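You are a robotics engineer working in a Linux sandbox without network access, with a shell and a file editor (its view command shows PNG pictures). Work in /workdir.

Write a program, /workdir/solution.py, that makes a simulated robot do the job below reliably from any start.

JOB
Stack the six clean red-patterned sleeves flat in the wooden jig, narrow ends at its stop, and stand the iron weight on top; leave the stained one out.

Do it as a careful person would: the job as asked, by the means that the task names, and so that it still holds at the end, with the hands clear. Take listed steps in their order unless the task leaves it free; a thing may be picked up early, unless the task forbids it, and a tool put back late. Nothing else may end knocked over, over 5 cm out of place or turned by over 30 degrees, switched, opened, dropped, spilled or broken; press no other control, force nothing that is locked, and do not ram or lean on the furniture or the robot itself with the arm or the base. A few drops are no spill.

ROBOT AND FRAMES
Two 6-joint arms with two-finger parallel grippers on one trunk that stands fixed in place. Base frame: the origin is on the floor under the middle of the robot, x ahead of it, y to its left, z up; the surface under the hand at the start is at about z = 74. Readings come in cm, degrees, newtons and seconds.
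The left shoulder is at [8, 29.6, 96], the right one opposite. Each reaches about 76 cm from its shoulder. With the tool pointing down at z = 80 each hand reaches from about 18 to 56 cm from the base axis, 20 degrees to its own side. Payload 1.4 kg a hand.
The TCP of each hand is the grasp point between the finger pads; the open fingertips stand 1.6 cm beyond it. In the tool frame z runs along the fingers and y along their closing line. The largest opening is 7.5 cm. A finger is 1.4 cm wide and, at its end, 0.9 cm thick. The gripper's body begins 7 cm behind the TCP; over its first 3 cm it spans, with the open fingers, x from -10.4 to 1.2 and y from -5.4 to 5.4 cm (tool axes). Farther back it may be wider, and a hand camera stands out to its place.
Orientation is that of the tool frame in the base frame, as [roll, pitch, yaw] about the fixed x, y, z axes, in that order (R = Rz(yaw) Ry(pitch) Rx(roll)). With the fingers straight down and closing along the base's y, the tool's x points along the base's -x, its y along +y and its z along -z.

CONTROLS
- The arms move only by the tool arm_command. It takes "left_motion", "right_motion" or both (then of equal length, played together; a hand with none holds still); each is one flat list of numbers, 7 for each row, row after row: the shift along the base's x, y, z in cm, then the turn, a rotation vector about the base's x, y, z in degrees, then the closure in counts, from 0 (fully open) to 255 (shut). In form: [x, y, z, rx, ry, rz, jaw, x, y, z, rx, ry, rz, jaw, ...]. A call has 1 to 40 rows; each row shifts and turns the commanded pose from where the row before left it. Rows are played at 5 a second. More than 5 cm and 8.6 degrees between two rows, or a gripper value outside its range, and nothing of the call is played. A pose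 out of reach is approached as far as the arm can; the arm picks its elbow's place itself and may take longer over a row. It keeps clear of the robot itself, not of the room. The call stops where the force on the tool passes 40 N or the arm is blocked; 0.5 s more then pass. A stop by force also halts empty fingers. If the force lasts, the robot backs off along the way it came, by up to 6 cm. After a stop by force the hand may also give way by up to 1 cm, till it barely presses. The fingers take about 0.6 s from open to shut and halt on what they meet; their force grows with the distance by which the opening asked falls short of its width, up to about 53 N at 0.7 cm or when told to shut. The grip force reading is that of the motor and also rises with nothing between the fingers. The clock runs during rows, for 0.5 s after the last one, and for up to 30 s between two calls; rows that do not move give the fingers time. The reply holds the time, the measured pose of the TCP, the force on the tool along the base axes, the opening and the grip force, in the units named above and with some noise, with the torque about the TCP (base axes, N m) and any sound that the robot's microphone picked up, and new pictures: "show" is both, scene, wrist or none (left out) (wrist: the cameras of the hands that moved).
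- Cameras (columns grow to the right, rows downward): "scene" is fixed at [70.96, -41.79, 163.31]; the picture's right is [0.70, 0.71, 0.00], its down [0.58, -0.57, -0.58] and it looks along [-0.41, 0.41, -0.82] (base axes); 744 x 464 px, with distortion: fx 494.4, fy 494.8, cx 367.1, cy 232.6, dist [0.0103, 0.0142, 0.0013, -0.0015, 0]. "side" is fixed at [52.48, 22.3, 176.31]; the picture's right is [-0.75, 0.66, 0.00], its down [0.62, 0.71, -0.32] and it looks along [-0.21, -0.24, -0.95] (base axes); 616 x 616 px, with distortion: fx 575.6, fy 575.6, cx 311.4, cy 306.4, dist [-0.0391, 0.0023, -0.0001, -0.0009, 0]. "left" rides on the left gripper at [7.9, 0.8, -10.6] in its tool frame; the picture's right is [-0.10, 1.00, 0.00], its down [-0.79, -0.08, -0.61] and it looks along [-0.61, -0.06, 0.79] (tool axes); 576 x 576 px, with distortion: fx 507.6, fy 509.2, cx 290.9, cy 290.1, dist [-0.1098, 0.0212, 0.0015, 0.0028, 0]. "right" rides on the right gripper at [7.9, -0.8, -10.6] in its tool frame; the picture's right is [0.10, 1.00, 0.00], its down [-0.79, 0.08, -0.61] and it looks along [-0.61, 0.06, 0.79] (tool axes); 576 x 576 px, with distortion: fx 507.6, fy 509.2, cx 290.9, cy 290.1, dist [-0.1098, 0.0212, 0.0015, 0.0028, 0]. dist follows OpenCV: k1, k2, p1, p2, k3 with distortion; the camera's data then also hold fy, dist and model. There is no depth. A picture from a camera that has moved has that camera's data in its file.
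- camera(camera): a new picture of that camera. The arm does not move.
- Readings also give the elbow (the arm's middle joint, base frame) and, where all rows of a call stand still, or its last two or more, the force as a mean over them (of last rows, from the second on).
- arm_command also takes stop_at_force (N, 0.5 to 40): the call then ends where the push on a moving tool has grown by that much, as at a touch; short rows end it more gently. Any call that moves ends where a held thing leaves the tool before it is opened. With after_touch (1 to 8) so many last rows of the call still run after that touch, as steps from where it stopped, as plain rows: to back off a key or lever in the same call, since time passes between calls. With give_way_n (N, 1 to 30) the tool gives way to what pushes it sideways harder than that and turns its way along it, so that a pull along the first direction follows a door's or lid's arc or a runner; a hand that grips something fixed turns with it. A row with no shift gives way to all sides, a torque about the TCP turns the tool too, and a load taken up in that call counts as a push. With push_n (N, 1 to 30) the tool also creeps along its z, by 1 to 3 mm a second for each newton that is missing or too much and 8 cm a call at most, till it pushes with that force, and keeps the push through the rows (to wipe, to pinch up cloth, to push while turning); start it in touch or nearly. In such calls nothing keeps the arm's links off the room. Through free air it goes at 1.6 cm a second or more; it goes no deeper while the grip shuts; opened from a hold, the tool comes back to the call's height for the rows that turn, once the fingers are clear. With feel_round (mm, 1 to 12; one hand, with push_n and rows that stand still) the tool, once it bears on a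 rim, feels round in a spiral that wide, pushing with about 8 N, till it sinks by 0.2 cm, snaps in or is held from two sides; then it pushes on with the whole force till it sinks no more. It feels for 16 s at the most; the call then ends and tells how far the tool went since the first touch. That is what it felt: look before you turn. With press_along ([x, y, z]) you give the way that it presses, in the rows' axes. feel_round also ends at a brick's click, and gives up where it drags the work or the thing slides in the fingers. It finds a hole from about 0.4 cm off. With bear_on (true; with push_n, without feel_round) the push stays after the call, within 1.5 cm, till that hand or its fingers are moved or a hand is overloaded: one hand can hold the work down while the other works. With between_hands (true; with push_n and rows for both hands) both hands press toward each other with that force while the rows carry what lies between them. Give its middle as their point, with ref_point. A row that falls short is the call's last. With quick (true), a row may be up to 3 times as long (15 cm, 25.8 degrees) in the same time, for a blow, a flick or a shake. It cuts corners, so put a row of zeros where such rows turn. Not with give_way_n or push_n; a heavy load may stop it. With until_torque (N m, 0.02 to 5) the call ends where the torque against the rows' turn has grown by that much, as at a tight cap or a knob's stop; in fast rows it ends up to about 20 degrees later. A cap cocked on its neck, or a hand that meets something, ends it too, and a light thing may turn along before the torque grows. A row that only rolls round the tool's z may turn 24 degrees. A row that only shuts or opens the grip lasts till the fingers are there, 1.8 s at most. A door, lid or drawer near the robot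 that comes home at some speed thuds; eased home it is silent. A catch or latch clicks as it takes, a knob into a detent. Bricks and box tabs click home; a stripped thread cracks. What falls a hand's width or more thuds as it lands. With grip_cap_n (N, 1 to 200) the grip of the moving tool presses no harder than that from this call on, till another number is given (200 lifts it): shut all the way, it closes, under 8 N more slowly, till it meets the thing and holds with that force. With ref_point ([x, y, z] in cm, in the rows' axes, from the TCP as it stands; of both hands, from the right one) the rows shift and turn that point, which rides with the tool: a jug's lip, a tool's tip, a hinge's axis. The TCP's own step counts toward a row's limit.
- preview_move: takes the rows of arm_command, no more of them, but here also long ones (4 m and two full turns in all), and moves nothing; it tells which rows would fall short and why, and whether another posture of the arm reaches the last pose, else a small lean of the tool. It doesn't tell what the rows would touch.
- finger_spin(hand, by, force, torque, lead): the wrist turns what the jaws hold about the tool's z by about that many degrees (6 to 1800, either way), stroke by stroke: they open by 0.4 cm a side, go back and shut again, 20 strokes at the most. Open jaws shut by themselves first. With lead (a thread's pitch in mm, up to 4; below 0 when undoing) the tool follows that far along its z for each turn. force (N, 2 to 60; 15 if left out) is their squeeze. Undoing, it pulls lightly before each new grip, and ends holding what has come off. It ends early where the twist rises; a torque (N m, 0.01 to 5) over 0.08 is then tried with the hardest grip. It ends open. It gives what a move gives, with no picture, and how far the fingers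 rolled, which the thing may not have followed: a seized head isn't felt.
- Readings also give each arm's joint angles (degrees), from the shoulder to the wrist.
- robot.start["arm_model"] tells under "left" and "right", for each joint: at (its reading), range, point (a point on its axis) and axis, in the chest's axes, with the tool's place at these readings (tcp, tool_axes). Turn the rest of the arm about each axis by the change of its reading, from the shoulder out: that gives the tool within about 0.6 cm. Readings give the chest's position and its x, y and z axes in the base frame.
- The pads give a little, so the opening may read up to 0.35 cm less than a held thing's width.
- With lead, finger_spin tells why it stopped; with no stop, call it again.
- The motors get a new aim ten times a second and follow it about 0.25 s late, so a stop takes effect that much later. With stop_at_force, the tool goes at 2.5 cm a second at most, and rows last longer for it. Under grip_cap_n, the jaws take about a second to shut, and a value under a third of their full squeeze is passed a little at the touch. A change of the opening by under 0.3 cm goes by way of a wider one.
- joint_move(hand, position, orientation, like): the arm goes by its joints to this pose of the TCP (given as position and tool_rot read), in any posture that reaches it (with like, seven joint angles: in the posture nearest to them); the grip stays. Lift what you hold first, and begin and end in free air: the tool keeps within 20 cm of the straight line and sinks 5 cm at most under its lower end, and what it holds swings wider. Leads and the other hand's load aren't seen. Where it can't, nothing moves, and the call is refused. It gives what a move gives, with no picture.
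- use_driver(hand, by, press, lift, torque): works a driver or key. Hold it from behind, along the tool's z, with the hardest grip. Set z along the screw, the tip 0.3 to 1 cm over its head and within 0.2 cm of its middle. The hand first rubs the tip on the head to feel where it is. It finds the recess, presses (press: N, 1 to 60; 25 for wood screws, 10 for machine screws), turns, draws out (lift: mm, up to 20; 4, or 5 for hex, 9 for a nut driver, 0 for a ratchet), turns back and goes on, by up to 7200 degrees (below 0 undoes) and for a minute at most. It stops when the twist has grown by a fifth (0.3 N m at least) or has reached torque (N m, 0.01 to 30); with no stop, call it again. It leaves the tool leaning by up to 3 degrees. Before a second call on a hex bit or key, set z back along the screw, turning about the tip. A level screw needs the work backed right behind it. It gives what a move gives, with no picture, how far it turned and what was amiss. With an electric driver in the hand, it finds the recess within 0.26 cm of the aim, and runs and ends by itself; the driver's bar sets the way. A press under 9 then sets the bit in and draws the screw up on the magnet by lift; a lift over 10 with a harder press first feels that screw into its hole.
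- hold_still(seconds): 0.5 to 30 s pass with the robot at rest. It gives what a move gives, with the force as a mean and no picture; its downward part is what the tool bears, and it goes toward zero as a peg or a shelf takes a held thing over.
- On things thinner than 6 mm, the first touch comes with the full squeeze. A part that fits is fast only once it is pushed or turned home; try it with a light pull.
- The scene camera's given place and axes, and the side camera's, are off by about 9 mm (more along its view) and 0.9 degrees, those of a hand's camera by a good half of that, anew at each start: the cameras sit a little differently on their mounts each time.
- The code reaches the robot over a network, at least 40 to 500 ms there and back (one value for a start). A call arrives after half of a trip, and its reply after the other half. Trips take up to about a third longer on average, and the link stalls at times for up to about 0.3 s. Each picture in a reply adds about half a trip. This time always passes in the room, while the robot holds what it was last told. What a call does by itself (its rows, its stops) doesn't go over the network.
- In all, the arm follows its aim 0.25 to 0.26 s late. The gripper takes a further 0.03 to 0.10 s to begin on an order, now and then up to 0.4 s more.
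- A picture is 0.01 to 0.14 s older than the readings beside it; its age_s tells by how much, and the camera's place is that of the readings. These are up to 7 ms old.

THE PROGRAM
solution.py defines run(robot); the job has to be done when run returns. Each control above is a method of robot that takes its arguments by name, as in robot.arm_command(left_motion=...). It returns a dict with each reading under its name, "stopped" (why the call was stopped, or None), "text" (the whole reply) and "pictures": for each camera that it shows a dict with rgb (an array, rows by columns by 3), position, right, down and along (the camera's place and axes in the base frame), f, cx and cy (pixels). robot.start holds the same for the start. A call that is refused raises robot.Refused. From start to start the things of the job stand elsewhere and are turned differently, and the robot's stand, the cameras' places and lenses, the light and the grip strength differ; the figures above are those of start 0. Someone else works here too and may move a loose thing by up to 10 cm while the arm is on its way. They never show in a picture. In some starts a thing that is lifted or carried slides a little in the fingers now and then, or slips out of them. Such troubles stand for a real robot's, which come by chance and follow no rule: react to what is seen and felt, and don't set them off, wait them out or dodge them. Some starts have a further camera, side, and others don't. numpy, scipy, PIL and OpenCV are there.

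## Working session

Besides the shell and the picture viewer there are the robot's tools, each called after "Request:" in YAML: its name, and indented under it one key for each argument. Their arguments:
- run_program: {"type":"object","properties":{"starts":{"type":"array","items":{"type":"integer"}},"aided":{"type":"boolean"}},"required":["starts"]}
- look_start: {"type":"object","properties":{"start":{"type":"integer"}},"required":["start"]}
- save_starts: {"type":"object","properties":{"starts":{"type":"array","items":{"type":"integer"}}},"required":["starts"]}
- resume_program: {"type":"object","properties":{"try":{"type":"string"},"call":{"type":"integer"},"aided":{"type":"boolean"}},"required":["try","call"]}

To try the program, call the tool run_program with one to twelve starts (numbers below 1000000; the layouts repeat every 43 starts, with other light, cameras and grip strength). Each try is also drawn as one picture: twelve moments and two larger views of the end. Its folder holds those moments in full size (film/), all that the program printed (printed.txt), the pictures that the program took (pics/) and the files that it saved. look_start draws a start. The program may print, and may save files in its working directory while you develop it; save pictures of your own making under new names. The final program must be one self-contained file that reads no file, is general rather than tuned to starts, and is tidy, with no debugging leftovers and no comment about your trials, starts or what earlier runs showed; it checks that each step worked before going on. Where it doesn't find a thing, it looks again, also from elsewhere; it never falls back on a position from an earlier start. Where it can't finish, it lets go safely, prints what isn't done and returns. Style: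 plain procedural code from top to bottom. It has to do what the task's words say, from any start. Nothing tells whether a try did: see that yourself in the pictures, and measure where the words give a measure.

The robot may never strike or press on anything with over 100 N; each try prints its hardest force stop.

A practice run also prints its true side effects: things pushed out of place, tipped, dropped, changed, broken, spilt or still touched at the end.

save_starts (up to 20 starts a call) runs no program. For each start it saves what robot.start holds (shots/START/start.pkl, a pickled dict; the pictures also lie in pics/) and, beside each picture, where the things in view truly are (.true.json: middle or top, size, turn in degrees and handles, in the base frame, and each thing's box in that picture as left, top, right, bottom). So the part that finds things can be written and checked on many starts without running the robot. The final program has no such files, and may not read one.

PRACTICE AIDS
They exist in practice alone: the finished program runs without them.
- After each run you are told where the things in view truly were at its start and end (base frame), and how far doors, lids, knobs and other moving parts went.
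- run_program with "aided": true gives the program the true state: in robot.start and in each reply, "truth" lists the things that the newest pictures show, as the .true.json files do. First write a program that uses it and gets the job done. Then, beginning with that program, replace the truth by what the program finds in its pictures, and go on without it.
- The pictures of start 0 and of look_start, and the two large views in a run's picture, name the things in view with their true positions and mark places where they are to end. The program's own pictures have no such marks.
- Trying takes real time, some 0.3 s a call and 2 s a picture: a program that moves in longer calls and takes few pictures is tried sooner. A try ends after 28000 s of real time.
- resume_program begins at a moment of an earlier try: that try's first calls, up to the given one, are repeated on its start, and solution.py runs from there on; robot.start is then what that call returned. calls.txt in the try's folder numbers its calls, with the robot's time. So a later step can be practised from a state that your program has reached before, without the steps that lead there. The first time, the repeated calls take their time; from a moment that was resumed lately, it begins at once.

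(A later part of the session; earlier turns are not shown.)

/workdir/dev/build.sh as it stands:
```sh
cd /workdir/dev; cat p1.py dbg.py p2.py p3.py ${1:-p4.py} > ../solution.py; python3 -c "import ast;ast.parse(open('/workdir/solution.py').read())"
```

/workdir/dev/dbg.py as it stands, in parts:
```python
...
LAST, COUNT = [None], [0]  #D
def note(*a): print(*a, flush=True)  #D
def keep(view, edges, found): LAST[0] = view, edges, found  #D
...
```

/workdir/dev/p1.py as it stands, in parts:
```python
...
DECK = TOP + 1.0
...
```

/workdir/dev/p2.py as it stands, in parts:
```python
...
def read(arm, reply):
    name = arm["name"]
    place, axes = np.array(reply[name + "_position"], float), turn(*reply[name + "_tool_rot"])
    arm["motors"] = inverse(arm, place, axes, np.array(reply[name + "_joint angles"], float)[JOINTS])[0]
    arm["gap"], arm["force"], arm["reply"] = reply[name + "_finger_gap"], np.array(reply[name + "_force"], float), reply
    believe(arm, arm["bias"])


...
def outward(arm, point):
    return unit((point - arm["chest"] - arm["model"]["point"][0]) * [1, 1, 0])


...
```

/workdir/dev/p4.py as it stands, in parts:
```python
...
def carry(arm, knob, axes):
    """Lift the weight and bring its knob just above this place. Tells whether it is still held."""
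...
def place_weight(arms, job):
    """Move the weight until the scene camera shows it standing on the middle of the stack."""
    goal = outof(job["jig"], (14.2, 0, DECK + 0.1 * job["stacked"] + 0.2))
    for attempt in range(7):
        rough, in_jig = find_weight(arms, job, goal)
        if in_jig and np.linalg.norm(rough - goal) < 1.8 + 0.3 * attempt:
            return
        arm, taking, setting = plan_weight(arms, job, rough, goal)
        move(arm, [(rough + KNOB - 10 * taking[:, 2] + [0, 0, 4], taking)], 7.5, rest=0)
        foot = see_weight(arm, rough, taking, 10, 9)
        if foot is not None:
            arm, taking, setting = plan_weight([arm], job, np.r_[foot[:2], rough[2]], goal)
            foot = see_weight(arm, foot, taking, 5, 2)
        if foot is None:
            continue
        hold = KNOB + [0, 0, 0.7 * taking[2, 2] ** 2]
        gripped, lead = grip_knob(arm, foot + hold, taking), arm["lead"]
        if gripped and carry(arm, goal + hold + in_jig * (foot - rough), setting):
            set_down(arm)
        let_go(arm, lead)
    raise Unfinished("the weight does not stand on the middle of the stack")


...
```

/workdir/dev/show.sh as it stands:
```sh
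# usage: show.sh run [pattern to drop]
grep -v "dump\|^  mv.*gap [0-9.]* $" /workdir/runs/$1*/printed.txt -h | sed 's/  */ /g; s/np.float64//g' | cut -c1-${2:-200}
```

Request:
run_program:
  starts: [29,11,2,5]
  aided: true

```text
start 29: the program ran to its end; ended at 63 s after 40 calls; force stops 0; side effects: none; picture: runs/037_start29/film.png
truly, at the start (base frame, cm): red-patterned sleeve middle [33.4, 34.2, 75.0]; red-patterned sleeve middle [33.7, 26.9, 75.0]; red-patterned sleeve middle [34.0, 20.1, 75.0]; red-patterned sleeve middle [33.4, 12.9, 75.0]; red-patterned sleeve middle [34.0, -1.1, 75.0]; red-patterned sleeve middle [33.4, -8.2, 75.0]; round iron weight middle [54.8, -29.7, 76.3], turned 49.0 degrees; red locking key middle [23.5, -42.0, 75.0], turned -83.0 degrees; red locking key middle [31.5, -42.0, 75.0], turned -98.0 degrees; steel printing frame middle [26.0, -59.5, 74.9], turned -90.0 degrees; stained red-patterned sleeve middle [33.7, 6.1, 75.0]; spit picture block middle [42.8, -46.5, 75.2], turned -2.0 degrees; letter r block middle [42.8, -53.0, 75.2], turned -96.0 degrees; letter a block middle [42.8, -40.0, 75.2], turned -87.0 degrees; letter o block middle [50.5, -45.6, 75.2], turned -85.0 degrees; letter a block middle [50.5, -51.1, 75.2], turned 88.0 degrees
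truly, at the end (base frame, cm): red-patterned sleeve middle [33.4, 34.2, 75.0]; red-patterned sleeve middle [33.7, 26.9, 75.0]; red-patterned sleeve middle [34.0, 20.1, 75.0]; red-patterned sleeve middle [33.4, 12.9, 75.0]; red-patterned sleeve middle [34.0, -1.1, 75.0]; red-patterned sleeve middle [33.4, -8.2, 75.0]; round iron weight middle [31.9, -24.7, 77.5], turned 61.0 degrees; red locking key middle [23.5, -42.0, 75.0], turned -83.0 degrees; red locking key middle [31.5, -42.0, 75.0], turned -98.0 degrees; steel printing frame middle [26.0, -59.5, 74.9], turned -90.0 degrees; stained red-patterned sleeve middle [33.7, 6.1, 75.0]; spit picture block middle [42.8, -46.5, 75.2], turned -2.0 degrees; letter r block middle [42.8, -53.0, 75.2], turned -96.0 degrees; letter a block middle [42.8, -40.0, 75.2], turned -87.0 degrees; letter o block middle [50.5, -45.6, 75.2], turned -85.0 degrees; letter a block middle [50.5, -51.1, 75.2], turned 88.0 degrees
0.2 -0.4] gap 7.47 
  mv r t 29.6 err [ 0.01 -0.03  0.19] [-0.01 -0.05 -0.24] F [-10.   -0.1   0.8] gap 7.47 
     WEIGHT [ 54.8 -29.7  76.3] jig [34.95 -5.2  76.3 ] {'tilt': 0, 'foot_top_z': [74.0, 78.6]} ('tcp-knob', array([1.11, 0.96, 0.29]))
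  mv r t 34.4 err [-0.88  0.   -1.79] [0.01 2.5  0.02] F [-1.1  0.2 -8.6] gap 2.69 
  mv r t 35.8 err [-0.07 -0.01 -0.33] [0.07 0.7  0.03] F [ 0.3  0.6 -7.8] gap 2.69 
     WEIGHT [ 54.5 -29.7  82.8] jig [34.65 -5.2  82.8 ] {'tilt': 1, 'foot_top_z': [80.5, 85.2]} ('tcp-knob', array([1.34, 0.95, 0.46]))
  mv r t 39.6 err [0.2  0.15 0.69] [ 0.12 -1.05  0.3 ] F [ 6.5  0.3 -3.9] gap 2.69 
     WEIGHT [ 33.1 -24.5  84.8] jig [13.25  0.   84.8 ] {'tilt': 1, 'foot_top_z': [82.5, 87.2]} ('tcp-knob', array([0.61, 0.66, 0.04]))
  mv r t 41.7 err [-0.21 -0.03 -0.39] [-0.08  0.65 -0.05] F [ 0.5  2.  -1.6] gap 2.69 
     WEIGHT [ 32.6 -24.6  81.7] jig [12.75 -0.1  81.7 ] {'tilt': 1, 'foot_top_z': [79.4, 84.1]} ('tcp-knob', array([0.7 , 0.57, 0.07]))
  mv r t 43.5 err [-0.06 -0.03 -0.15] [-0.13  0.43  0.03] F [ 0.6  0.6 -1.7] gap 2.69 
     WEIGHT [ 32.8 -24.5  80.4] jig [12.95  0.   80.4 ] {'tilt': 1, 'foot_top_z': [78.1, 82.8]} ('tcp-knob', array([0.65, 0.48, 0.1 ]))
  mv r t 45.4 err [-0.04 -0.04 -0.13] [ 0.01 -0.15 -0.07] F [ 0.2  0.3 -1.2] gap 2.69 
     WEIGHT [ 32.9 -24.5  79.2] jig [13.05  0.   79.2 ] {'tilt': 0, 'foot_top_z': [76.8, 81.5]} ('tcp-knob', array([0.57, 0.46, 0.02]))
  mv r t 47.0 err [0.01 0.05 0.01] [-0.04  0.08  0.1 ] F [-2.7 -0.6 -1.2] gap 2.69 
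  mv r t 48.2 err [0.14 0.06 0.04] [-0.06 -0.29 -0.02] F [ 0.3 -0.4 -0.7] gap 2.69 
  mv r t 49.4 err [ 0.06  0.06 -0.  ] [-0.01 -0.14  0.1 ] F [ 0.   0.2 -2.2] gap 2.69 
  mv r t 50.6 err [0.14 0.03 0.07] [ 0.02 -0.29 -0.  ] F [-0.9  0.1 -1.8] gap 2.69 
  mv r t 51.8 err [0.22 0.05 0.27] [ 0.09 -0.65 -0.  ] F [-3.3  0.7  0.2] gap 2.69 
  mv r t 53.0 err [0.42 0.1  0.55] [ 0.32 -1.27  0.02] F [-4.6  0.   1.1] gap 2.69 
     WEIGHT [ 31.9 -24.7  77.6] jig [12.05 -0.2  77.6 ] {'tilt': 3, 'foot_top_z': [75.1, 80.1]} ('tcp-knob', array([0.7 , 0.48, 0.12]))
  mv r t 54.6 err [0. 0. 0.] [ 0.  0. -0.] F [-3.6 -0.5  0.2] gap 2.69 
  mv r t 59.0 err [0.24 0.03 0.32] [ 0.11 -0.9  -0.02] F [-1.7  0.8 -2.6] gap 6.0 
  mv r t 61.8 err [ 0.32 -0.13 -0.22] [-0.19 -0.11 -0.83] F [-3.5  2.8 -2.6] gap 6.0 
   scene weight [ 31.61 -24.4   75.2 ] 0.7794135908875743 True [12.3 -0.4 75.2]
     WEIGHT [ 31.9 -24.7  77.5] jig [12.05 -0.2  77.5 ] {'tilt': 0, 'foot_top_z': [75.2, 79.8]}

start 11: the program ran to its end; ended at 66 s after 39 calls; force stops 0; side effects: none; picture: runs/037_start11/film.png
truly, at the start (base frame, cm): red-patterned sleeve middle [43.4, 39.2, 75.0]; red-patterned sleeve middle [43.7, 31.9, 75.0]; red-patterned sleeve middle [44.0, 25.1, 75.0]; red-patterned sleeve middle [43.4, 17.9, 75.0]; red-patterned sleeve middle [44.0, 4.0, 75.0]; red-patterned sleeve middle [43.4, -3.1, 75.0]; round iron weight middle [70.1, -8.1, 76.3], turned -48.0 degrees; red locking key middle [33.5, -37.0, 75.0], turned -83.0 degrees; red locking key middle [41.5, -37.0, 75.0], turned -98.0 degrees; steel printing frame middle [36.0, -54.5, 74.9], turned -90.0 degrees; stained red-patterned sleeve middle [43.7, 11.2, 75.0]; spit picture block middle [52.8, -41.5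, 75.2], turned -2.0 degrees; letter r block middle [52.8, -48.0, 75.2], turned -96.0 degrees; letter a block middle [52.8, -35.0, 75.2], turned -87.0 degrees; letter o block middle [60.5, -40.5, 75.2], turned -85.0 degrees; letter a block middle [60.5, -46.1, 75.2], turned 88.0 degrees
truly, at the end (base frame, cm): red-patterned sleeve middle [43.4, 39.2, 75.0]; red-patterned sleeve middle [43.7, 31.9, 75.0]; red-patterned sleeve middle [44.0, 25.1, 75.0]; red-patterned sleeve middle [43.4, 17.9, 75.0]; red-patterned sleeve middle [44.0, 4.0, 75.0]; red-patterned sleeve middle [43.4, -3.1, 75.0]; round iron weight middle [42.7, -19.9, 77.5], turned -39.0 degrees; red locking key middle [33.5, -37.0, 75.0], turned -83.0 degrees; steel printing frame middle [36.0, -54.5, 74.9], turned -90.0 degrees; stained red-patterned sleeve middle [43.7, 11.2, 75.0]; red locking key middle [41.5, -37.0, 75.0], turned -98.0 degrees; spit picture block middle [52.8, -41.5, 75.2], turned -2.0 degrees; letter r block middle [52.8, -48.0, 75.2], turned -96.0 degrees; letter a block middle [52.8, -35.0, 75.2], turned -87.0 degrees; letter o block middle [60.5, -40.5, 75.2], turned -85.0 degrees; letter a block middle [60.5, -46.1, 75.2], turned 88.0 degrees
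v r t 35.4 err [ 0.24 -0.19  0.24] [ 0.31 -0.29 -0.27] F [-13.2  -3.8   2.8] gap 7.47 
  mv r t 36.8 err [-0.03 -0.01 -0.06] [-0.21  0.09 -0.2 ] F [-15.1  -5.5   2.6] gap 7.47 
     WEIGHT [70.2 -8.2 76.3] jig [40.35 11.3  76.3 ] {'tilt': 0, 'foot_top_z': [74.0, 78.6]} ('tcp-knob', array([0.44, 1.2 , 0.29]))
  mv r t 41.1 err [-1.86 -0.67 -4.3 ] [-1.78  5.95  0.01] F [-1.2  0.  -9. ] gap 2.68 
  mv r t 42.7 err [-0.25 -0.21 -0.58] [-0.65  1.48 -0.29] F [-0.4 -1.1 -7.5] gap 2.68 
     WEIGHT [69.6 -8.4 82.3] jig [39.75 11.1  82.3 ] {'tilt': 2, 'foot_top_z': [79.9, 84.8]} ('tcp-knob', array([0.79, 1.2 , 0.71]))
  mv r t 46.8 err [0.34 0.02 1.25] [ 0.02 -1.1  -0.4 ] F [ 6.6  2.  -5.2] gap 2.68 
     WEIGHT [ 43.3 -19.9  84.8] jig [13.45 -0.4  84.8 ] {'tilt': 1, 'foot_top_z': [82.4, 87.2]} ('tcp-knob', array([0.45, 0.61, 0.19]))
  mv r t 48.6 err [-0.25  0.06 -1.02] [-0.16  0.98 -0.21] F [ 0.2 -0.5 -0.1] gap 2.68 
     WEIGHT [ 42.8 -19.9  80.6] jig [12.95 -0.4  80.6 ] {'tilt': 1, 'foot_top_z': [78.2, 82.9]} ('tcp-knob', array([0.37, 0.65, 0.12]))
  mv r t 49.8 err [-0.16 -0.01 -0.11] [-0.41  0.48  0.34] F [0.4 0.6 0.9] gap 2.68 
     WEIGHT [ 42.9 -19.9  80. ] jig [13.05 -0.4  80.  ] {'tilt': 0, 'foot_top_z': [77.7, 82.3]} ('tcp-knob', array([0.35, 0.58, 0.14]))
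  mv r t 51.5 err [ 0.03  0.02 -0.06] [ 0.02 -0.2   0.19] F [ 0.3 -0.1  0. ] gap 2.68 
     WEIGHT [ 43.2 -19.9  78.7] jig [13.35 -0.4  78.7 ] {'tilt': 1, 'foot_top_z': [76.3, 81.0]} ('tcp-knob', array([0.25, 0.6 , 0.18]))
  mv r t 52.7 err [ 0.09 -0.01 -0.02] [ 0.05 -0.2  -0.04] F [-0.5  1.1  0.5] gap 2.68 
  mv r t 53.7 err [ 0.13 -0.01  0.08] [ 0.01 -0.36 -0.09] F [-2.3  0.  -0.5] gap 2.68 
  mv r t 54.9 err [0.07 0.13 0.09] [ 0.42 -0.27  0.3 ] F [-3.1  0.8  0.5] gap 2.68 
  mv r t 55.9 err [0.22 0.11 0.36] [ 0.37 -0.7   0.22] F [-5.8  0.4  1.1] gap 2.68 
  mv r t 57.0 err [0.46 0.1  0.64] [ 0.46 -1.41  0.26] F [-5.8  1.   3.4] gap 2.68 
     WEIGHT [ 42.8 -19.9  77.6] jig [12.95 -0.4  77.6 ] {'tilt': 1, 'foot_top_z': [75.2, 79.9]} ('tcp-knob', array([0.29, 0.6 , 0.14]))
  mv r t 58.3 err [-0.02  0.01 -0.01] [0.05 0.04 0.08] F [-4.5  1.   1.3] gap 2.68 
  mv r t 62.8 err [0.58 0.2  0.64] [ 0.54 -1.05  0.64] F [-0.4  2.7 -4.8] gap 5.95 
  mv r t 65.8 err [ 0.95 -0.07 -0.13] [ 0.48 -0.88  0.08] F [-4.4  1.9 -2.5] gap 5.95 
   scene weight [ 42.47 -19.89  75.2 ] 0.9233476297327998 True [13.26 -0.58 75.2 ]
     WEIGHT [ 42.7 -19.9  77.5] jig [12.85 -0.4  77.5 ] {'tilt': 0, 'foot_top_z': [75.2, 79.8]}

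start 2: the program ran to its end; ended at 109 s after 69 calls; force stops 0; side effects: none; picture: runs/037_start2/film.png
truly, at the start (base frame, cm): red-patterned sleeve middle [33.4, 34.2, 75.0]; red-patterned sleeve middle [33.7, 26.9, 75.0]; red-patterned sleeve middle [34.0, 20.1, 75.0]; red-patterned sleeve middle [33.4, 12.9, 75.0]; red-patterned sleeve middle [34.0, -1.1, 75.0]; red-patterned sleeve middle [33.4, -8.2, 75.0]; round iron weight middle [64.8, -29.9, 76.3], turned -159.0 degrees; stained red-patterned sleeve middle [33.7, 6.1, 75.0]; red locking key middle [23.5, -42.0, 75.0], turned -83.0 degrees; red locking key middle [31.5, -42.0, 75.0], turned -98.0 degrees; steel printing frame middle [26.0, -59.5, 74.9], turned -90.0 degrees; spit picture block middle [42.8, -46.5, 75.2], turned -2.0 degrees; letter r block middle [42.8, -53.0, 75.2], turned -96.0 degrees; letter a block middle [42.8, -40.0, 75.2], turned -87.0 degrees; letter o block middle [50.5, -45.6, 75.2], turned -85.0 degrees; letter a block middle [50.5, -51.1, 75.2], turned 88.0 degrees
truly, at the end (base frame, cm): red-patterned sleeve middle [33.4, 34.2, 75.0]; red-patterned sleeve middle [33.7, 26.9, 75.0]; red-patterned sleeve middle [34.0, 20.1, 75.0]; red-patterned sleeve middle [33.4, 12.9, 75.0]; red-patterned sleeve middle [34.0, -1.1, 75.0]; red-patterned sleeve middle [33.4, -8.2, 75.0]; round iron weight middle [33.5, -24.5, 77.5], turned -114.0 degrees; red locking key middle [23.5, -42.0, 75.0], turned -83.0 degrees; stained red-patterned sleeve middle [33.7, 6.1, 75.0]; red locking key middle [31.5, -42.0, 75.0], turned -98.0 degrees; steel printing frame middle [26.0, -59.5, 74.9], turned -90.0 degrees; spit picture block middle [42.8, -46.5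, 75.2], turned -2.0 degrees; letter r block middle [42.8, -53.0, 75.2], turned -96.0 degrees; letter a block middle [42.8, -40.0, 75.2], turned -87.0 degrees; letter o block middle [50.5, -45.6, 75.2], turned -85.0 degrees; letter a block middle [50.5, -51.1, 75.2], turned 88.0 degrees
2  0.33]
  mv r t 76.3 err [-0.12  0.01  0.04] [-0.08  0.27 -0.13] F [ 0.9 -0.4  3.4] gap 7.49 
  mv r t 77.7 err [ 0.   -0.06  0.01] [ 0.02 -0.22 -0.23] F [1.2 0.6 2.7] gap 7.49 
     WEIGHT [ 32.3 -25.4  77.5] jig [12.45 -0.9  77.5 ] {'tilt': 0, 'foot_top_z': [75.2, 79.8]} ('tcp-knob', array([0.49, 1.05, 0.77]))
  mv r t 83.2 err [-0.66 -0.09 -0.71] [-0.36  1.66  0.1 ] F [ 0.   0.8 -6.8] gap 2.7 
     WEIGHT [ 31.4 -25.6  83.8] jig [11.55 -1.1  83.8 ] {'tilt': 2, 'foot_top_z': [81.3, 86.2]} ('tcp-knob', array([0.73, 1.16, 0.76]))
  mv r t 85.0 err [-0.25 -0.05 -0.51] [-0.04  0.85 -0.28] F [-5.9 -2.  -3.7] gap 2.7 
     WEIGHT [ 33.9 -24.4  83. ] jig [14.05  0.1  83.  ] {'tilt': 1, 'foot_top_z': [80.6, 85.4]} ('tcp-knob', array([0.56, 1.27, 0.79]))
  mv r t 86.9 err [-0.52 -0.15 -0.25] [-0.26  0.81  0.17] F [ 0.4 -0.5 -1.6] gap 2.7 
     WEIGHT [ 33.7 -24.5  81.3] jig [13.85  0.   81.3 ] {'tilt': 1, 'foot_top_z': [78.9, 83.7]} ('tcp-knob', array([0.49, 1.26, 0.75]))
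  mv r t 88.9 err [0.06 0.03 0.06] [ 0.    0.14 -0.11] F [-0.2  0.  -0.8] gap 2.7 
     WEIGHT [ 34.3 -24.4  80.1] jig [14.45  0.1  80.1 ] {'tilt': 1, 'foot_top_z': [77.8, 82.4]} ('tcp-knob', array([0.46, 1.34, 0.76]))
  mv r t 91.0 err [0.04 0.02 0.03] [ 0.02  0.05 -0.01] F [ 0.4  0.2 -1.3] gap 2.7 
     WEIGHT [ 34.3 -24.4  78.7] jig [14.45  0.1  78.7 ] {'tilt': 0, 'foot_top_z': [76.4, 81.1]} ('tcp-knob', array([0.45, 1.34, 0.83]))
  mv r t 92.7 err [ 0.1  -0.01  0.05] [ 0.1  -0.33 -0.1 ] F [-1.1 -0.2 -1.8] gap 2.7 
  mv r t 93.9 err [0.15 0.03 0.21] [ 0.14 -0.45 -0.1 ] F [-6.8 -1.4 -4. ] gap 2.7 
  mv r t 95.2 err [ 0.12 -0.01  0.11] [ 0.11 -0.28 -0.1 ] F [-5.5 -1.1 -3.5] gap 2.7 
  mv r t 96.4 err [0.22 0.08 0.35] [ 0.21 -0.69  0.  ] F [-4.5 -2.6 -1.3] gap 2.7 
  mv r t 97.6 err [0.29 0.1  0.5 ] [ 0.29 -1.    0.  ] F [-3.9 -1.2  0.1] gap 2.7 
  mv r t 99.0 err [0.46 0.1  0.75] [ 0.28 -1.34 -0.02] F [-6.1 -0.5  3.7] gap 2.7 
     WEIGHT [ 33.5 -24.5  77.5] jig [13.65  0.   77.5 ] {'tilt': 0, 'foot_top_z': [75.2, 79.8]} ('tcp-knob', array([0.51, 1.25, 0.73]))
  mv r t 100.7 err [ 0.   -0.01  0.02] [ 0.  -0.  -0.1] F [-0.6 -0.5  1. ] gap 2.7 
  mv r t 105.2 err [-0.03 -0.04 -0.01] [-0.01  0.    0.1 ] F [-1.1 -0.7 -3.3] gap 5.98 
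  mv r t 108.2 err [ 0.46 -0.06 -0.  ] [-0.6  -0.74 -0.77] F [-3.4  3.6 -2.7] gap 5.98 
   scene weight [ 33.06 -24.27  75.2 ] 0.8413739965832967 True [13.5  -0.14 75.2 ]
     WEIGHT [ 33.5 -24.5  77.5] jig [13.65  0.   77.5 ] {'tilt': 0, 'foot_top_z': [75.2, 79.8]}

start 5: the program ran to its end; ended at 64 s after 37 calls; force stops 0; side effects: none; picture: runs/037_start5/film.png
truly, at the start (base frame, cm): red-patterned sleeve middle [43.4, 34.2, 75.0]; red-patterned sleeve middle [43.7, 26.9, 75.0]; red-patterned sleeve middle [44.0, 20.1, 75.0]; red-patterned sleeve middle [43.4, 12.9, 75.0]; red-patterned sleeve middle [44.0, -1.1, 75.0]; red-patterned sleeve middle [43.4, -8.2, 75.0]; round iron weight middle [73.0, -17.4, 76.3], turned -16.0 degrees; red locking key middle [33.5, -42.0, 75.0], turned -83.0 degrees; red locking key middle [41.5, -42.0, 75.0], turned -98.0 degrees; stained red-patterned sleeve middle [43.7, 6.1, 75.0]; steel printing frame middle [36.0, -59.5, 74.9], turned -90.0 degrees; spit picture block middle [52.8, -46.5, 75.2], turned -2.0 degrees; letter a block middle [52.8, -40.0, 75.2], turned -87.0 degrees; letter r block middle [52.8, -53.0, 75.2], turned -96.0 degrees; letter o block middle [60.5, -45.6, 75.2], turned -85.0 degrees; letter m block middle [60.5, -40.0, 75.2], turned -94.0 degrees
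truly, at the end (base frame, cm): red-patterned sleeve middle [43.4, 34.2, 75.0]; red-patterned sleeve middle [43.7, 26.9, 75.0]; red-patterned sleeve middle [44.0, 20.1, 75.0]; red-patterned sleeve middle [43.4, 12.9, 75.0]; red-patterned sleeve middle [44.0, -1.1, 75.0]; red-patterned sleeve middle [43.4, -8.2, 75.0]; round iron weight middle [44.1, -24.6, 77.5], turned 17.0 degrees; red locking key middle [33.5, -42.0, 75.0], turned -83.0 degrees; stained red-patterned sleeve middle [43.7, 6.1, 75.0]; red locking key middle [41.5, -42.0, 75.0], turned -98.0 degrees; steel printing frame middle [36.0, -59.5, 74.9], turned -90.0 degrees; spit picture block middle [52.8, -46.5, 75.2], turned -2.0 degrees; letter a block middle [52.8, -40.0, 75.2], turned -87.0 degrees; letter r block middle [52.8, -53.0, 75.2], turned -96.0 degrees; letter o block middle [60.5, -45.6, 75.2], turned -85.0 degrees; letter m block middle [60.5, -40.0, 75.2], turned -94.0 degrees
   knob [-2.1  0.   0. ] 0.6 [-0.08  0.55 -0.37]
  mv r t 32.2 err [-0.07 -0.17  0.16] [ 0.3  -0.2  -0.22] F [-13.1  -3.4   1.8] gap 7.49 
  mv r t 33.6 err [0.06 0.08 0.19] [-0.    0.04  0.05] F [-14.6  -4.3   2.1] gap 7.49 
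     WEIGHT [ 73.  -17.3  76.3] jig [43.15  7.2  76.3 ] {'tilt': 0, 'foot_top_z': [74.0, 78.6]} ('tcp-knob', array([0.37, 1.13, 1.42]))
  mv r t 37.8 err [-1.89 -0.45 -4.77] [-1.28  6.58 -0.01] F [-0.3 -0.4 -8.2] gap 2.66 
  mv r t 40.1 err [-1.26 -0.43 -2.03] [-1.01  4.69 -0.25] F [ 0.2 -0.3 -1.6] gap 2.66 stopped in row 6 (right hand): the arm was blocked; the commanded pose is now the measured one
  mv r t 44.2 err [-0.54  0.26 -1.36] [-0.02  2.05  0.46] F [ 1.7  0.  -6.7] gap 2.66 
     WEIGHT [ 72.1 -17.1  81.6] jig [42.25  7.4  81.6 ] {'tilt': 2, 'foot_top_z': [79.2, 84.1]} ('tcp-knob', array([0.72, 1.19, 1.76]))
  mv r t 48.4 err [ 1.36 -0.3   1.82] [ 0.03 -3.47 -1.52] F [ 5.9  0.8 -6.6] gap 2.66 
     WEIGHT [ 45.6 -25.   84.7] jig [15.75 -0.5  84.7 ] {'tilt': 4, 'foot_top_z': [82.1, 87.3]} ('tcp-knob', array([-0.54,  0.18,  0.83]))
  mv r t 50.4 err [-0.29 -0.05 -0.63] [-0.03  0.86  0.03] F [-0.4  0.4 -0.3] gap 2.66 
     WEIGHT [ 43.9 -24.7  80.2] jig [14.05 -0.2  80.2 ] {'tilt': 3, 'foot_top_z': [77.6, 82.7]} ('tcp-knob', array([-0.48,  0.13,  0.87]))
  mv r t 51.7 err [ 0.09 -0.02  0.01] [ 0.06 -0.01  0.01] F [ 0.1 -1.4  0. ] gap 2.66 
     WEIGHT [ 44.3 -24.7  79.2] jig [14.45 -0.2  79.2 ] {'tilt': 3, 'foot_top_z': [76.8, 81.7]} ('tcp-knob', array([-0.5 ,  0.15,  1.02]))
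  mv r t 53.3 err [-0.12 -0.02  0.11] [ 0.   -0.2  -0.04] F [-0.2 -0.8 -1.8] gap 2.66 
     WEIGHT [ 44.2 -24.7  77.9] jig [14.35 -0.2  77.9 ] {'tilt': 3, 'foot_top_z': [75.5, 80.4]} ('tcp-knob', array([-0.62,  0.15,  1.12]))
  mv r t 54.4 err [ 0.27 -0.    0.3 ] [-0.07 -0.83  0.06] F [-2.7  0.4  1.7] gap 2.66 
  mv r t 55.4 err [0.39 0.03 0.58] [-0.07 -1.28  0.15] F [-4.   0.4  3. ] gap 2.66 
     WEIGHT [ 44.2 -24.7  77.7] jig [14.35 -0.2  77.7 ] {'tilt': 3, 'foot_top_z': [75.2, 80.1]} ('tcp-knob', array([-0.64,  0.22,  1.  ]))
  mv r t 56.6 err [ 0.01 -0.05  0.  ] [ 0.01 -0.   -0.2 ] F [-5.   0.2  3.1] gap 2.66 
  mv r t 60.6 err [0.97 0.33 1.24] [ 1.43 -2.21  0.22] F [ 0.6  3.  -3.7] gap 6.0 
  mv r t 63.8 err [0.1  0.56 0.36] [ 1.62 -0.57  1.84] F [-3.7  3.1 -2.9] gap 6.0 
   scene weight [ 43.86 -24.5   75.2 ] 0.8626706728594244 True [14.35  0.03 75.2 ]
     WEIGHT [ 44.1 -24.6  77.5] jig [14.25 -0.1  77.5 ] {'tilt': 0, 'foot_top_z': [75.2, 79.8]}
```

```bash
cd /workdir; for s in 29 11 2 5; do echo "== $s"; grep -v "dump\|TRUE" runs/037_start$s/printed.txt | sed 's/  */ /g; s/np.float64//g; s/, .foot_top_z.*}//' | sed -n '/scene weight/,$p' | cut -c1-130 | head -44; done
```

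```text
== 29
 scene weight [ 55.11 -29.1 74. ] 0.7172710179007775 False [35.8 -5.1 74. ]
 WEIGHT [ 54.8 -29.7 76.3] jig [34.95 -5.2 76.3 ] {'tilt': 0 
 plan right 15 3 [ 55.11 -29.1 74. ] [ 1.02 12.25]
 mv r t 22.4 err [-0.24 0.08 -0.24] [-0.24 0.04 0.41] F [-8.9 -0.8 -2.7] gap 7.47 
 mv r t 24.1 err [ 0.03 0.17 -0.21] [ 0.66 -0.03 -0.16] F [0.7 1.5 2.5] gap 7.47 
 knob [0.7 0. 0. ] 0.92 [ 0.89 0.19 -0.95]
 plan right 15 3 [ 56. -28.91 74. ] [ 1.22 12.25]
 mv r t 26.4 err [-0.14 -0.03 -0.2 ] [-0.31 0.04 -0.12] F [-9.3 -0.3 0.3] gap 7.47 
 knob [0. 0. 0.] 0.83 [-0.18 0.19 0.37]
 mv r t 28.2 err [-0.17 0.07 -0. ] [ 0.18 0.36 -0.19] F [-9.7 -0.2 -0.4] gap 7.47 
 mv r t 29.6 err [ 0.01 -0.03 0.19] [-0.01 -0.05 -0.24] F [-10. -0.1 0.8] gap 7.47 
 WEIGHT [ 54.8 -29.7 76.3] jig [34.95 -5.2 76.3 ] {'tilt': 0 ('tcp-knob', array([1.11, 0.96, 0.29]))
 mv r t 34.4 err [-0.88 0. -1.79] [0.01 2.5 0.02] F [-1.1 0.2 -8.6] gap 2.69 
 mv r t 35.8 err [-0.07 -0.01 -0.33] [0.07 0.7 0.03] F [ 0.3 0.6 -7.8] gap 2.69 
 WEIGHT [ 54.5 -29.7 82.8] jig [34.65 -5.2 82.8 ] {'tilt': 1 ('tcp-knob', array([1.34, 0.95, 0.46]))
 mv r t 39.6 err [0.2 0.15 0.69] [ 0.12 -1.05 0.3 ] F [ 6.5 0.3 -3.9] gap 2.69 
 WEIGHT [ 33.1 -24.5 84.8] jig [13.25 0. 84.8 ] {'tilt': 1 ('tcp-knob', array([0.61, 0.66, 0.04]))
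 mv r t 41.7 err [-0.21 -0.03 -0.39] [-0.08 0.65 -0.05] F [ 0.5 2. -1.6] gap 2.69 
 WEIGHT [ 32.6 -24.6 81.7] jig [12.75 -0.1 81.7 ] {'tilt': 1 ('tcp-knob', array([0.7 , 0.57, 0.07]))
 mv r t 43.5 err [-0.06 -0.03 -0.15] [-0.13 0.43 0.03] F [ 0.6 0.6 -1.7] gap 2.69 
 WEIGHT [ 32.8 -24.5 80.4] jig [12.95 0. 80.4 ] {'tilt': 1 ('tcp-knob', array([0.65, 0.48, 0.1 ]))
 mv r t 45.4 err [-0.04 -0.04 -0.13] [ 0.01 -0.15 -0.07] F [ 0.2 0.3 -1.2] gap 2.69 
 WEIGHT [ 32.9 -24.5 79.2] jig [13.05 0. 79.2 ] {'tilt': 0 ('tcp-knob', array([0.57, 0.46, 0.02]))
 mv r t 47.0 err [0.01 0.05 0.01] [-0.04 0.08 0.1 ] F [-2.7 -0.6 -1.2] gap 2.69 
 mv r t 48.2 err [0.14 0.06 0.04] [-0.06 -0.29 -0.02] F [ 0.3 -0.4 -0.7] gap 2.69 
 mv r t 49.4 err [ 0.06 0.06 -0. ] [-0.01 -0.14 0.1 ] F [ 0. 0.2 -2.2] gap 2.69 
 mv r t 50.6 err [0.14 0.03 0.07] [ 0.02 -0.29 -0. ] F [-0.9 0.1 -1.8] gap 2.69 
 mv r t 51.8 err [0.22 0.05 0.27] [ 0.09 -0.65 -0. ] F [-3.3 0.7 0.2] gap 2.69 
 mv r t 53.0 err [0.42 0.1 0.55] [ 0.32 -1.27 0.02] F [-4.6 0. 1.1] gap 2.69 
 WEIGHT [ 31.9 -24.7 77.6] jig [12.05 -0.2 77.6 ] {'tilt': 3 ('tcp-knob', array([0.7 , 0.48, 0.12]))
 mv r t 54.6 err [0. 0. 0.] [ 0. 0. -0.] F [-3.6 -0.5 0.2] gap 2.69 
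 mv r t 59.0 err [0.24 0.03 0.32] [ 0.11 -0.9 -0.02] F [-1.7 0.8 -2.6] gap 6.0 
 mv r t 61.8 err [ 0.32 -0.13 -0.22] [-0.19 -0.11 -0.83] F [-3.5 2.8 -2.6] gap 6.0 
 scene weight [ 31.61 -24.4 75.2 ] 0.7794135908875743 True [12.3 -0.4 75.2]
 WEIGHT [ 31.9 -24.7 77.5] jig [12.05 -0.2 77.5 ] {'tilt': 0 
== 11
 scene weight [69.87 -9.29 74. ] 0.8389984496802003 False [40.56 10.25 74. ]
 WEIGHT [70.1 -8.1 76.3] jig [40.25 11.4 76.3 ] {'tilt': 0 
 plan right 57 2 [69.87 -9.29 74. ] [41.97 39.95]
 mv r t 27.3 err [-0.6 -0.04 -0.21] [-0.01 1.44 0.08] F [-7.8 -1.4 0.3] gap 7.47 
 mv r t 28.7 err [-0.42 -0.05 -0.51] [-0.24 0.83 -0.14] F [ 1.5 -0.6 1.3] gap 7.47 
 knob [-2.1 -0.7 0. ] 0.78 [ 0.76 2.34 -0.02]
 plan right 54 1 [70.63 -6.95 74. ] [31.63 39.95]
 mv r t 33.3 err [-0.18 0.4 0.52] [ 0.36 -0.5 0.35] F [-11.8 -4.2 2.4] gap 7.47 
 knob [-0.7 -0.7 0. ] 0.68 [-0.09 -0.11 -0.09]
 mv r t 35.4 err [ 0.24 -0.19 0.24] [ 0.31 -0.29 -0.27] F [-13.2 -3.8 2.8] gap 7.47 
 mv r t 36.8 err [-0.03 -0.01 -0.06] [-0.21 0.09 -0.2 ] F [-15.1 -5.5 2.6] gap 7.47 
 WEIGHT [70.2 -8.2 76.3] jig [40.35 11.3 76.3 ] {'tilt': 0 ('tcp-knob', array([0.44, 1.2 , 0.29]))
 mv r t 41.1 err [-1.86 -0.67 -4.3 ] [-1.78 5.95 0.01] F [-1.2 0. -9. ] gap 2.68 
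 mv r t 42.7 err [-0.25 -0.21 -0.58] [-0.65 1.48 -0.29] F [-0.4 -1.1 -7.5] gap 2.68 
 WEIGHT [69.6 -8.4 82.3] jig [39.75 11.1 82.3 ] {'tilt': 2 ('tcp-knob', array([0.79, 1.2 , 0.71]))
 mv r t 46.8 err [0.34 0.02 1.25] [ 0.02 -1.1 -0.4 ] F [ 6.6 2. -5.2] gap 2.68 
 WEIGHT [ 43.3 -19.9 84.8] jig [13.45 -0.4 84.8 ] {'tilt': 1 ('tcp-knob', array([0.45, 0.61, 0.19]))
 mv r t 48.6 err [-0.25 0.06 -1.02] [-0.16 0.98 -0.21] F [ 0.2 -0.5 -0.1] gap 2.68 
 WEIGHT [ 42.8 -19.9 80.6] jig [12.95 -0.4 80.6 ] {'tilt': 1 ('tcp-knob', array([0.37, 0.65, 0.12]))
 mv r t 49.8 err [-0.16 -0.01 -0.11] [-0.41 0.48 0.34] F [0.4 0.6 0.9] gap 2.68 
 WEIGHT [ 42.9 -19.9 80. ] jig [13.05 -0.4 80. ] {'tilt': 0 ('tcp-knob', array([0.35, 0.58, 0.14]))
 mv r t 51.5 err [ 0.03 0.02 -0.06] [ 0.02 -0.2 0.19] F [ 0.3 -0.1 0. ] gap 2.68 
 WEIGHT [ 43.2 -19.9 78.7] jig [13.35 -0.4 78.7 ] {'tilt': 1 ('tcp-knob', array([0.25, 0.6 , 0.18]))
 mv r t 52.7 err [ 0.09 -0.01 -0.02] [ 0.05 -0.2 -0.04] F [-0.5 1.1 0.5] gap 2.68 
 mv r t 53.7 err [ 0.13 -0.01 0.08] [ 0.01 -0.36 -0.09] F [-2.3 0. -0.5] gap 2.68 
 mv r t 54.9 err [0.07 0.13 0.09] [ 0.42 -0.27 0.3 ] F [-3.1 0.8 0.5] gap 2.68 
 mv r t 55.9 err [0.22 0.11 0.36] [ 0.37 -0.7 0.22] F [-5.8 0.4 1.1] gap 2.68 
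 mv r t 57.0 err [0.46 0.1 0.64] [ 0.46 -1.41 0.26] F [-5.8 1. 3.4] gap 2.68 
 WEIGHT [ 42.8 -19.9 77.6] jig [12.95 -0.4 77.6 ] {'tilt': 1 ('tcp-knob', array([0.29, 0.6 , 0.14]))
 mv r t 58.3 err [-0.02 0.01 -0.01] [0.05 0.04 0.08] F [-4.5 1. 1.3] gap 2.68 
 mv r t 62.8 err [0.58 0.2 0.64] [ 0.54 -1.05 0.64] F [-0.4 2.7 -4.8] gap 5.95 
 mv r t 65.8 err [ 0.95 -0.07 -0.13] [ 0.48 -0.88 0.08] F [-4.4 1.9 -2.5] gap 5.95 
 scene weight [ 42.47 -19.89 75.2 ] 0.9233476297327998 True [13.26 -0.58 75.2 ]
 WEIGHT [ 42.7 -19.9 77.5] jig [12.85 -0.4 77.5 ] {'tilt': 0 
== 2
 scene weight [ 65.36 -29.37 74. ] 0.5744813461789735 False [45.71 -5.8 74. ]
 WEIGHT [ 64.8 -29.9 76.3] jig [44.95 -5.4 76.3 ] {'tilt': 0 
 plan right 33 3 [ 65.36 -29.37 74. ] [ 0.59 47.91]
 mv r t 24.4 err [-0.16 0.46 -0.25] [ 0.23 0.48 -0.01] F [-9.1 -0.1 -1.6] gap 7.48 
 mv r t 26.1 err [-0.27 0.08 -0.57] [ 0.06 0.48 -0.42] F [2.1 1.3 2.2] gap 7.48 
 knob [1.4 2.1 0. ] 0.82 [1.32 1.74 0.04]
 plan right 40 3 [ 66.68 -27.64 74. ] [ 2.21 47.91]
 mv r t 28.8 err [0.01 0.48 0.09] [0.4 0.32 0.73] F [-6.7 -0.5 0.4] gap 7.48 
 knob [0. 0.7 0. ] 0.7 [-0.55 0.43 0.23]
 mv r t 30.8 err [-0.02 -0.05 0.3 ] [ 0.31 -0.31 -0.1 ] F [-10.7 -0.7 0.9] gap 7.48 
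 mv r t 32.5 err [0.22 0.05 0.16] [-0.45 -0.54 -0.14] F [-12.6 -0.8 1.1] gap 7.48 
 WEIGHT [ 64.7 -29.8 76.3] jig [44.85 -5.3 76.3 ] {'tilt': 0 ('tcp-knob', array([1.65, 2.55, 0.86]))
 mv r t 37.5 err [-1.6 -0.13 -3.46] [-0.29 4.99 -0.1 ] F [-2. -0.1 -8.3] gap 2.62 
 mv r t 39.3 err [-0.58 -0.05 -0.93] [-0.11 1.99 -0.1 ] F [-2.4 -0.7 -8.3] gap 2.62 
 WEIGHT [ 63.9 -29.8 82.1] jig [44.05 -5.3 82.1 ] {'tilt': 2 ('tcp-knob', array([1.87, 2.5 , 1.12]))
 mv r t 44.2 err [ 0.53 -0.28 0.92] [-0.83 -2.3 -0.7 ] F [ 5.6 -0.1 -4.3] gap 2.62 
 WEIGHT [ 33.3 -25.9 84.3] jig [13.45 -1.4 84.3 ] {'tilt': 2 ('tcp-knob', array([0.98, 1.5 , 0.53]))
 mv r t 46.3 err [-0.1 -0.13 -0.34] [-0.47 0.38 0.09] F [ 1.6 0.9 -0.2] gap 2.62 
 WEIGHT [ 32.7 -25.7 81.1] jig [12.85 -1.2 81.1 ] {'tilt': 2 ('tcp-knob', array([0.95, 1.45, 0.48]))
 mv r t 48.2 err [ 0.04 0.01 -0.07] [ 0.11 0.37 -0.28] F [0.2 0. 0.1] gap 2.62 
 WEIGHT [ 32.8 -25.5 79.8] jig [12.95 -1. 79.8 ] {'tilt': 2 ('tcp-knob', array([1. , 1.39, 0.54]))
 mv r t 50.3 err [ 0.11 -0.04 0.05] [-0.03 -0.04 0. ] F [0.2 0.7 0.4] gap 2.62 
 WEIGHT [ 32.9 -25.6 78.6] jig [13.05 -1.1 78.6 ] {'tilt': 2 ('tcp-knob', array([0.97, 1.44, 0.56]))
 mv r t 52.0 err [ 0.11 -0.01 0.04] [-0.07 -0.39 0.1 ] F [-0.7 0.5 -0.7] gap 2.62 
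 mv r t 53.3 err [0.14 0.01 0.12] [-0.07 -0.49 0.01] F [-2.1 -0.4 -1.9] gap 2.62 
 mv r t 54.5 err [ 0.21 -0.01 0.22] [ 0.06 -0.73 0.13] F [-4.3 1.7 1.9] gap 2.62 
 mv r t 55.8 err [0.42 0.04 0.48] [ 0.07 -1.39 0.23] F [-5.3 1.1 4.3] gap 2.62 
 mv r t 57.0 err [0.61 0.12 0.73] [ 0.15 -2. 0.19] F [-7.5 -0.2 5.5] gap 2.59 
 WEIGHT [ 32.4 -25.5 77.6] jig [12.55 -1. 77.6 ] {'tilt': 3 ('tcp-knob', array([0.94, 1.44, 0.53]))
 mv r t 58.8 err [0.02 0. 0.01] [ 0.06 0.06 -0.04] F [-5.6 0.3 4.3] gap 2.59 
 mv r t 63.3 err [0.12 0.01 0.21] [-0.06 -0.48 0.14] F [-1. 2.7 -3.6] gap 6.01 
 mv r t 66.1 err [ 0.62 0.1 -0.35] [ 0.69 -1.07 0.36] F [-2.5 2.3 -2.9] gap 6.01 
 scene weight [ 31.76 -25.27 75.2 ] 0.8679752896898538 True [12.18 -1.11 75.2 ]
 WEIGHT [ 32.3 -25.5 77.5] jig [12.45 -1. 77.5 ] {'tilt': 0 
 plan right 15 3 [ 31.76 -25.27 75.2 ] [34.36 11.91]
 mv r t 69.7 err [ 0. -0.07 0.02] [ 0.16 0.79 -0.06] F [ 0.9 -0.1 2.9] gap 7.49 
 mv r t 71.5 err [ 0.22 -0. -0.07] [ 0.22 0.2 -0.33] F [-0.5 -1.1 2.8] gap 7.49 
 knob [1.4 1.4 0. ] 0.86 [ 1.57 1.02 -0.19]
 plan right 15 3 [ 33.33 -24.25 75.2 ] [11.84 11.91]
 mv r t 74.2 err [ 0.18 0.02 -0.02] [-0.02 -0.2 0.27] F [ 0.7 -0.5 3.5] gap 7.49 
 knob [0. 0. 0.] 0.77 [-0.62 0.02 0.33]
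 mv r t 76.3 err [-0.12 0.01 0.04] [-0.08 0.27 -0.13] F [ 0.9 -0.4 3.4] gap 7.49 
 mv r t 77.7 err [ 0. -0.06 0.01] [ 0.02 -0.22 -0.23] F [1.2 0.6 2.7] gap 7.49 
 WEIGHT [ 32.3 -25.4 77.5] jig [12.45 -0.9 77.5 ] {'tilt': 0 ('tcp-knob', array([0.49, 1.05, 0.77]))
== 5
 scene weight [ 73.26 -19.1 74. ] 0.7844235589741273 False [43.6 6.19 74. ]
 WEIGHT [ 73. -17.4 76.3] jig [43.15 7.1 76.3 ] {'tilt': 0 
 plan right 57 3 [ 73.26 -19.1 74. ] [ 9.2 44.26]
 mv r t 24.7 err [-0.83 0.21 -0.45] [-0.18 1.74 0.03] F [-7.7 -1.7 0.9] gap 7.49 
 mv r t 26.1 err [-0.48 0.13 -0.52] [0.06 0.98 0.3 ] F [0.8 0.1 1.5] gap 7.49 
 knob [0. 2.8 0. ] 0.72 [0.08 2.37 1.3 ]
 plan right 57 2 [ 73.35 -16.74 74. ] [11.14 44.26]
 mv r t 30.3 err [0.11 0.11 0.45] [-0.1 -0.39 -0.11] F [-12.1 -2.6 1.9] gap 7.49 
 knob [-2.1 0. 0. ] 0.6 [-0.08 0.55 -0.37]
 mv r t 32.2 err [-0.07 -0.17 0.16] [ 0.3 -0.2 -0.22] F [-13.1 -3.4 1.8] gap 7.49 
 mv r t 33.6 err [0.06 0.08 0.19] [-0. 0.04 0.05] F [-14.6 -4.3 2.1] gap 7.49 
 WEIGHT [ 73. -17.3 76.3] jig [43.15 7.2 76.3 ] {'tilt': 0 ('tcp-knob', array([0.37, 1.13, 1.42]))
 mv r t 37.8 err [-1.89 -0.45 -4.77] [-1.28 6.58 -0.01] F [-0.3 -0.4 -8.2] gap 2.66 
 mv r t 40.1 err [-1.26 -0.43 -2.03] [-1.01 4.69 -0.25] F [ 0.2 -0.3 -1.6] gap 2.66 stopped in row 6 (right hand): the arm was blo
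 mv r t 44.2 err [-0.54 0.26 -1.36] [-0.02 2.05 0.46] F [ 1.7 0. -6.7] gap 2.66 
 WEIGHT [ 72.1 -17.1 81.6] jig [42.25 7.4 81.6 ] {'tilt': 2 ('tcp-knob', array([0.72, 1.19, 1.76]))
 mv r t 48.4 err [ 1.36 -0.3 1.82] [ 0.03 -3.47 -1.52] F [ 5.9 0.8 -6.6] gap 2.66 
 WEIGHT [ 45.6 -25. 84.7] jig [15.75 -0.5 84.7 ] {'tilt': 4 ('tcp-knob', array([-0.54, 0.18, 0.83]))
 mv r t 50.4 err [-0.29 -0.05 -0.63] [-0.03 0.86 0.03] F [-0.4 0.4 -0.3] gap 2.66 
 WEIGHT [ 43.9 -24.7 80.2] jig [14.05 -0.2 80.2 ] {'tilt': 3 ('tcp-knob', array([-0.48, 0.13, 0.87]))
 mv r t 51.7 err [ 0.09 -0.02 0.01] [ 0.06 -0.01 0.01] F [ 0.1 -1.4 0. ] gap 2.66 
 WEIGHT [ 44.3 -24.7 79.2] jig [14.45 -0.2 79.2 ] {'tilt': 3 ('tcp-knob', array([-0.5 , 0.15, 1.02]))
 mv r t 53.3 err [-0.12 -0.02 0.11] [ 0. -0.2 -0.04] F [-0.2 -0.8 -1.8] gap 2.66 
 WEIGHT [ 44.2 -24.7 77.9] jig [14.35 -0.2 77.9 ] {'tilt': 3 ('tcp-knob', array([-0.62, 0.15, 1.12]))
 mv r t 54.4 err [ 0.27 -0. 0.3 ] [-0.07 -0.83 0.06] F [-2.7 0.4 1.7] gap 2.66 
 mv r t 55.4 err [0.39 0.03 0.58] [-0.07 -1.28 0.15] F [-4. 0.4 3. ] gap 2.66 
 WEIGHT [ 44.2 -24.7 77.7] jig [14.35 -0.2 77.7 ] {'tilt': 3 ('tcp-knob', array([-0.64, 0.22, 1. ]))
 mv r t 56.6 err [ 0.01 -0.05 0. ] [ 0.01 -0. -0.2 ] F [-5. 0.2 3.1] gap 2.66 
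 mv r t 60.6 err [0.97 0.33 1.24] [ 1.43 -2.21 0.22] F [ 0.6 3. -3.7] gap 6.0 
 mv r t 63.8 err [0.1 0.56 0.36] [ 1.62 -0.57 1.84] F [-3.7 3.1 -2.9] gap 6.0 
 scene weight [ 43.86 -24.5 75.2 ] 0.8626706728594244 True [14.35 0.03 75.2 ]
 WEIGHT [ 44.1 -24.6 77.5] jig [14.25 -0.1 77.5 ] {'tilt': 0 
```

```bash
cd /workdir && python3 - <<'EOF'
p='dev/p4.py'; s=open(p).read()
s=s.replace('(14.2, 0, DECK + 0.1 * job["stacked"] + 0.2)','(13.8, 0, DECK + 0.1 * job["stacked"] + 0.2)')
s=s.replace('''carry(arm, goal + hold + in_jig * (foot - rough), setting):''','''carry(arm, goal + hold + in_jig * (foot - rough) + 0.8 * outward(arm, goal), setting):''')
s=s.replace('< 1.8 + 0.3 * attempt','< 1.7 + 0.3 * attempt')
open(p,'w').write(s)
d=open('dev/dbg.py').read().replace("def note(*a): print(*a, flush=True)  #D","def note(*a): print(*a, file=open('log.txt', 'a'), flush=True)  #D")
open('dev/dbg.py','w').write(d)
open('dev/show.sh','w').write('''# usage: show.sh run [width]
grep -v "dump\\|^  mv.*gap [0-9.]* $" /workdir/runs/$1*/log.txt -h | sed 's/  */ /g; s/np.float64//g; s/, .foot_top_z.*}//' | cut -c1-${2:-200}
''')
EOF
sh dev/build.sh
```

```text
(no output)
```

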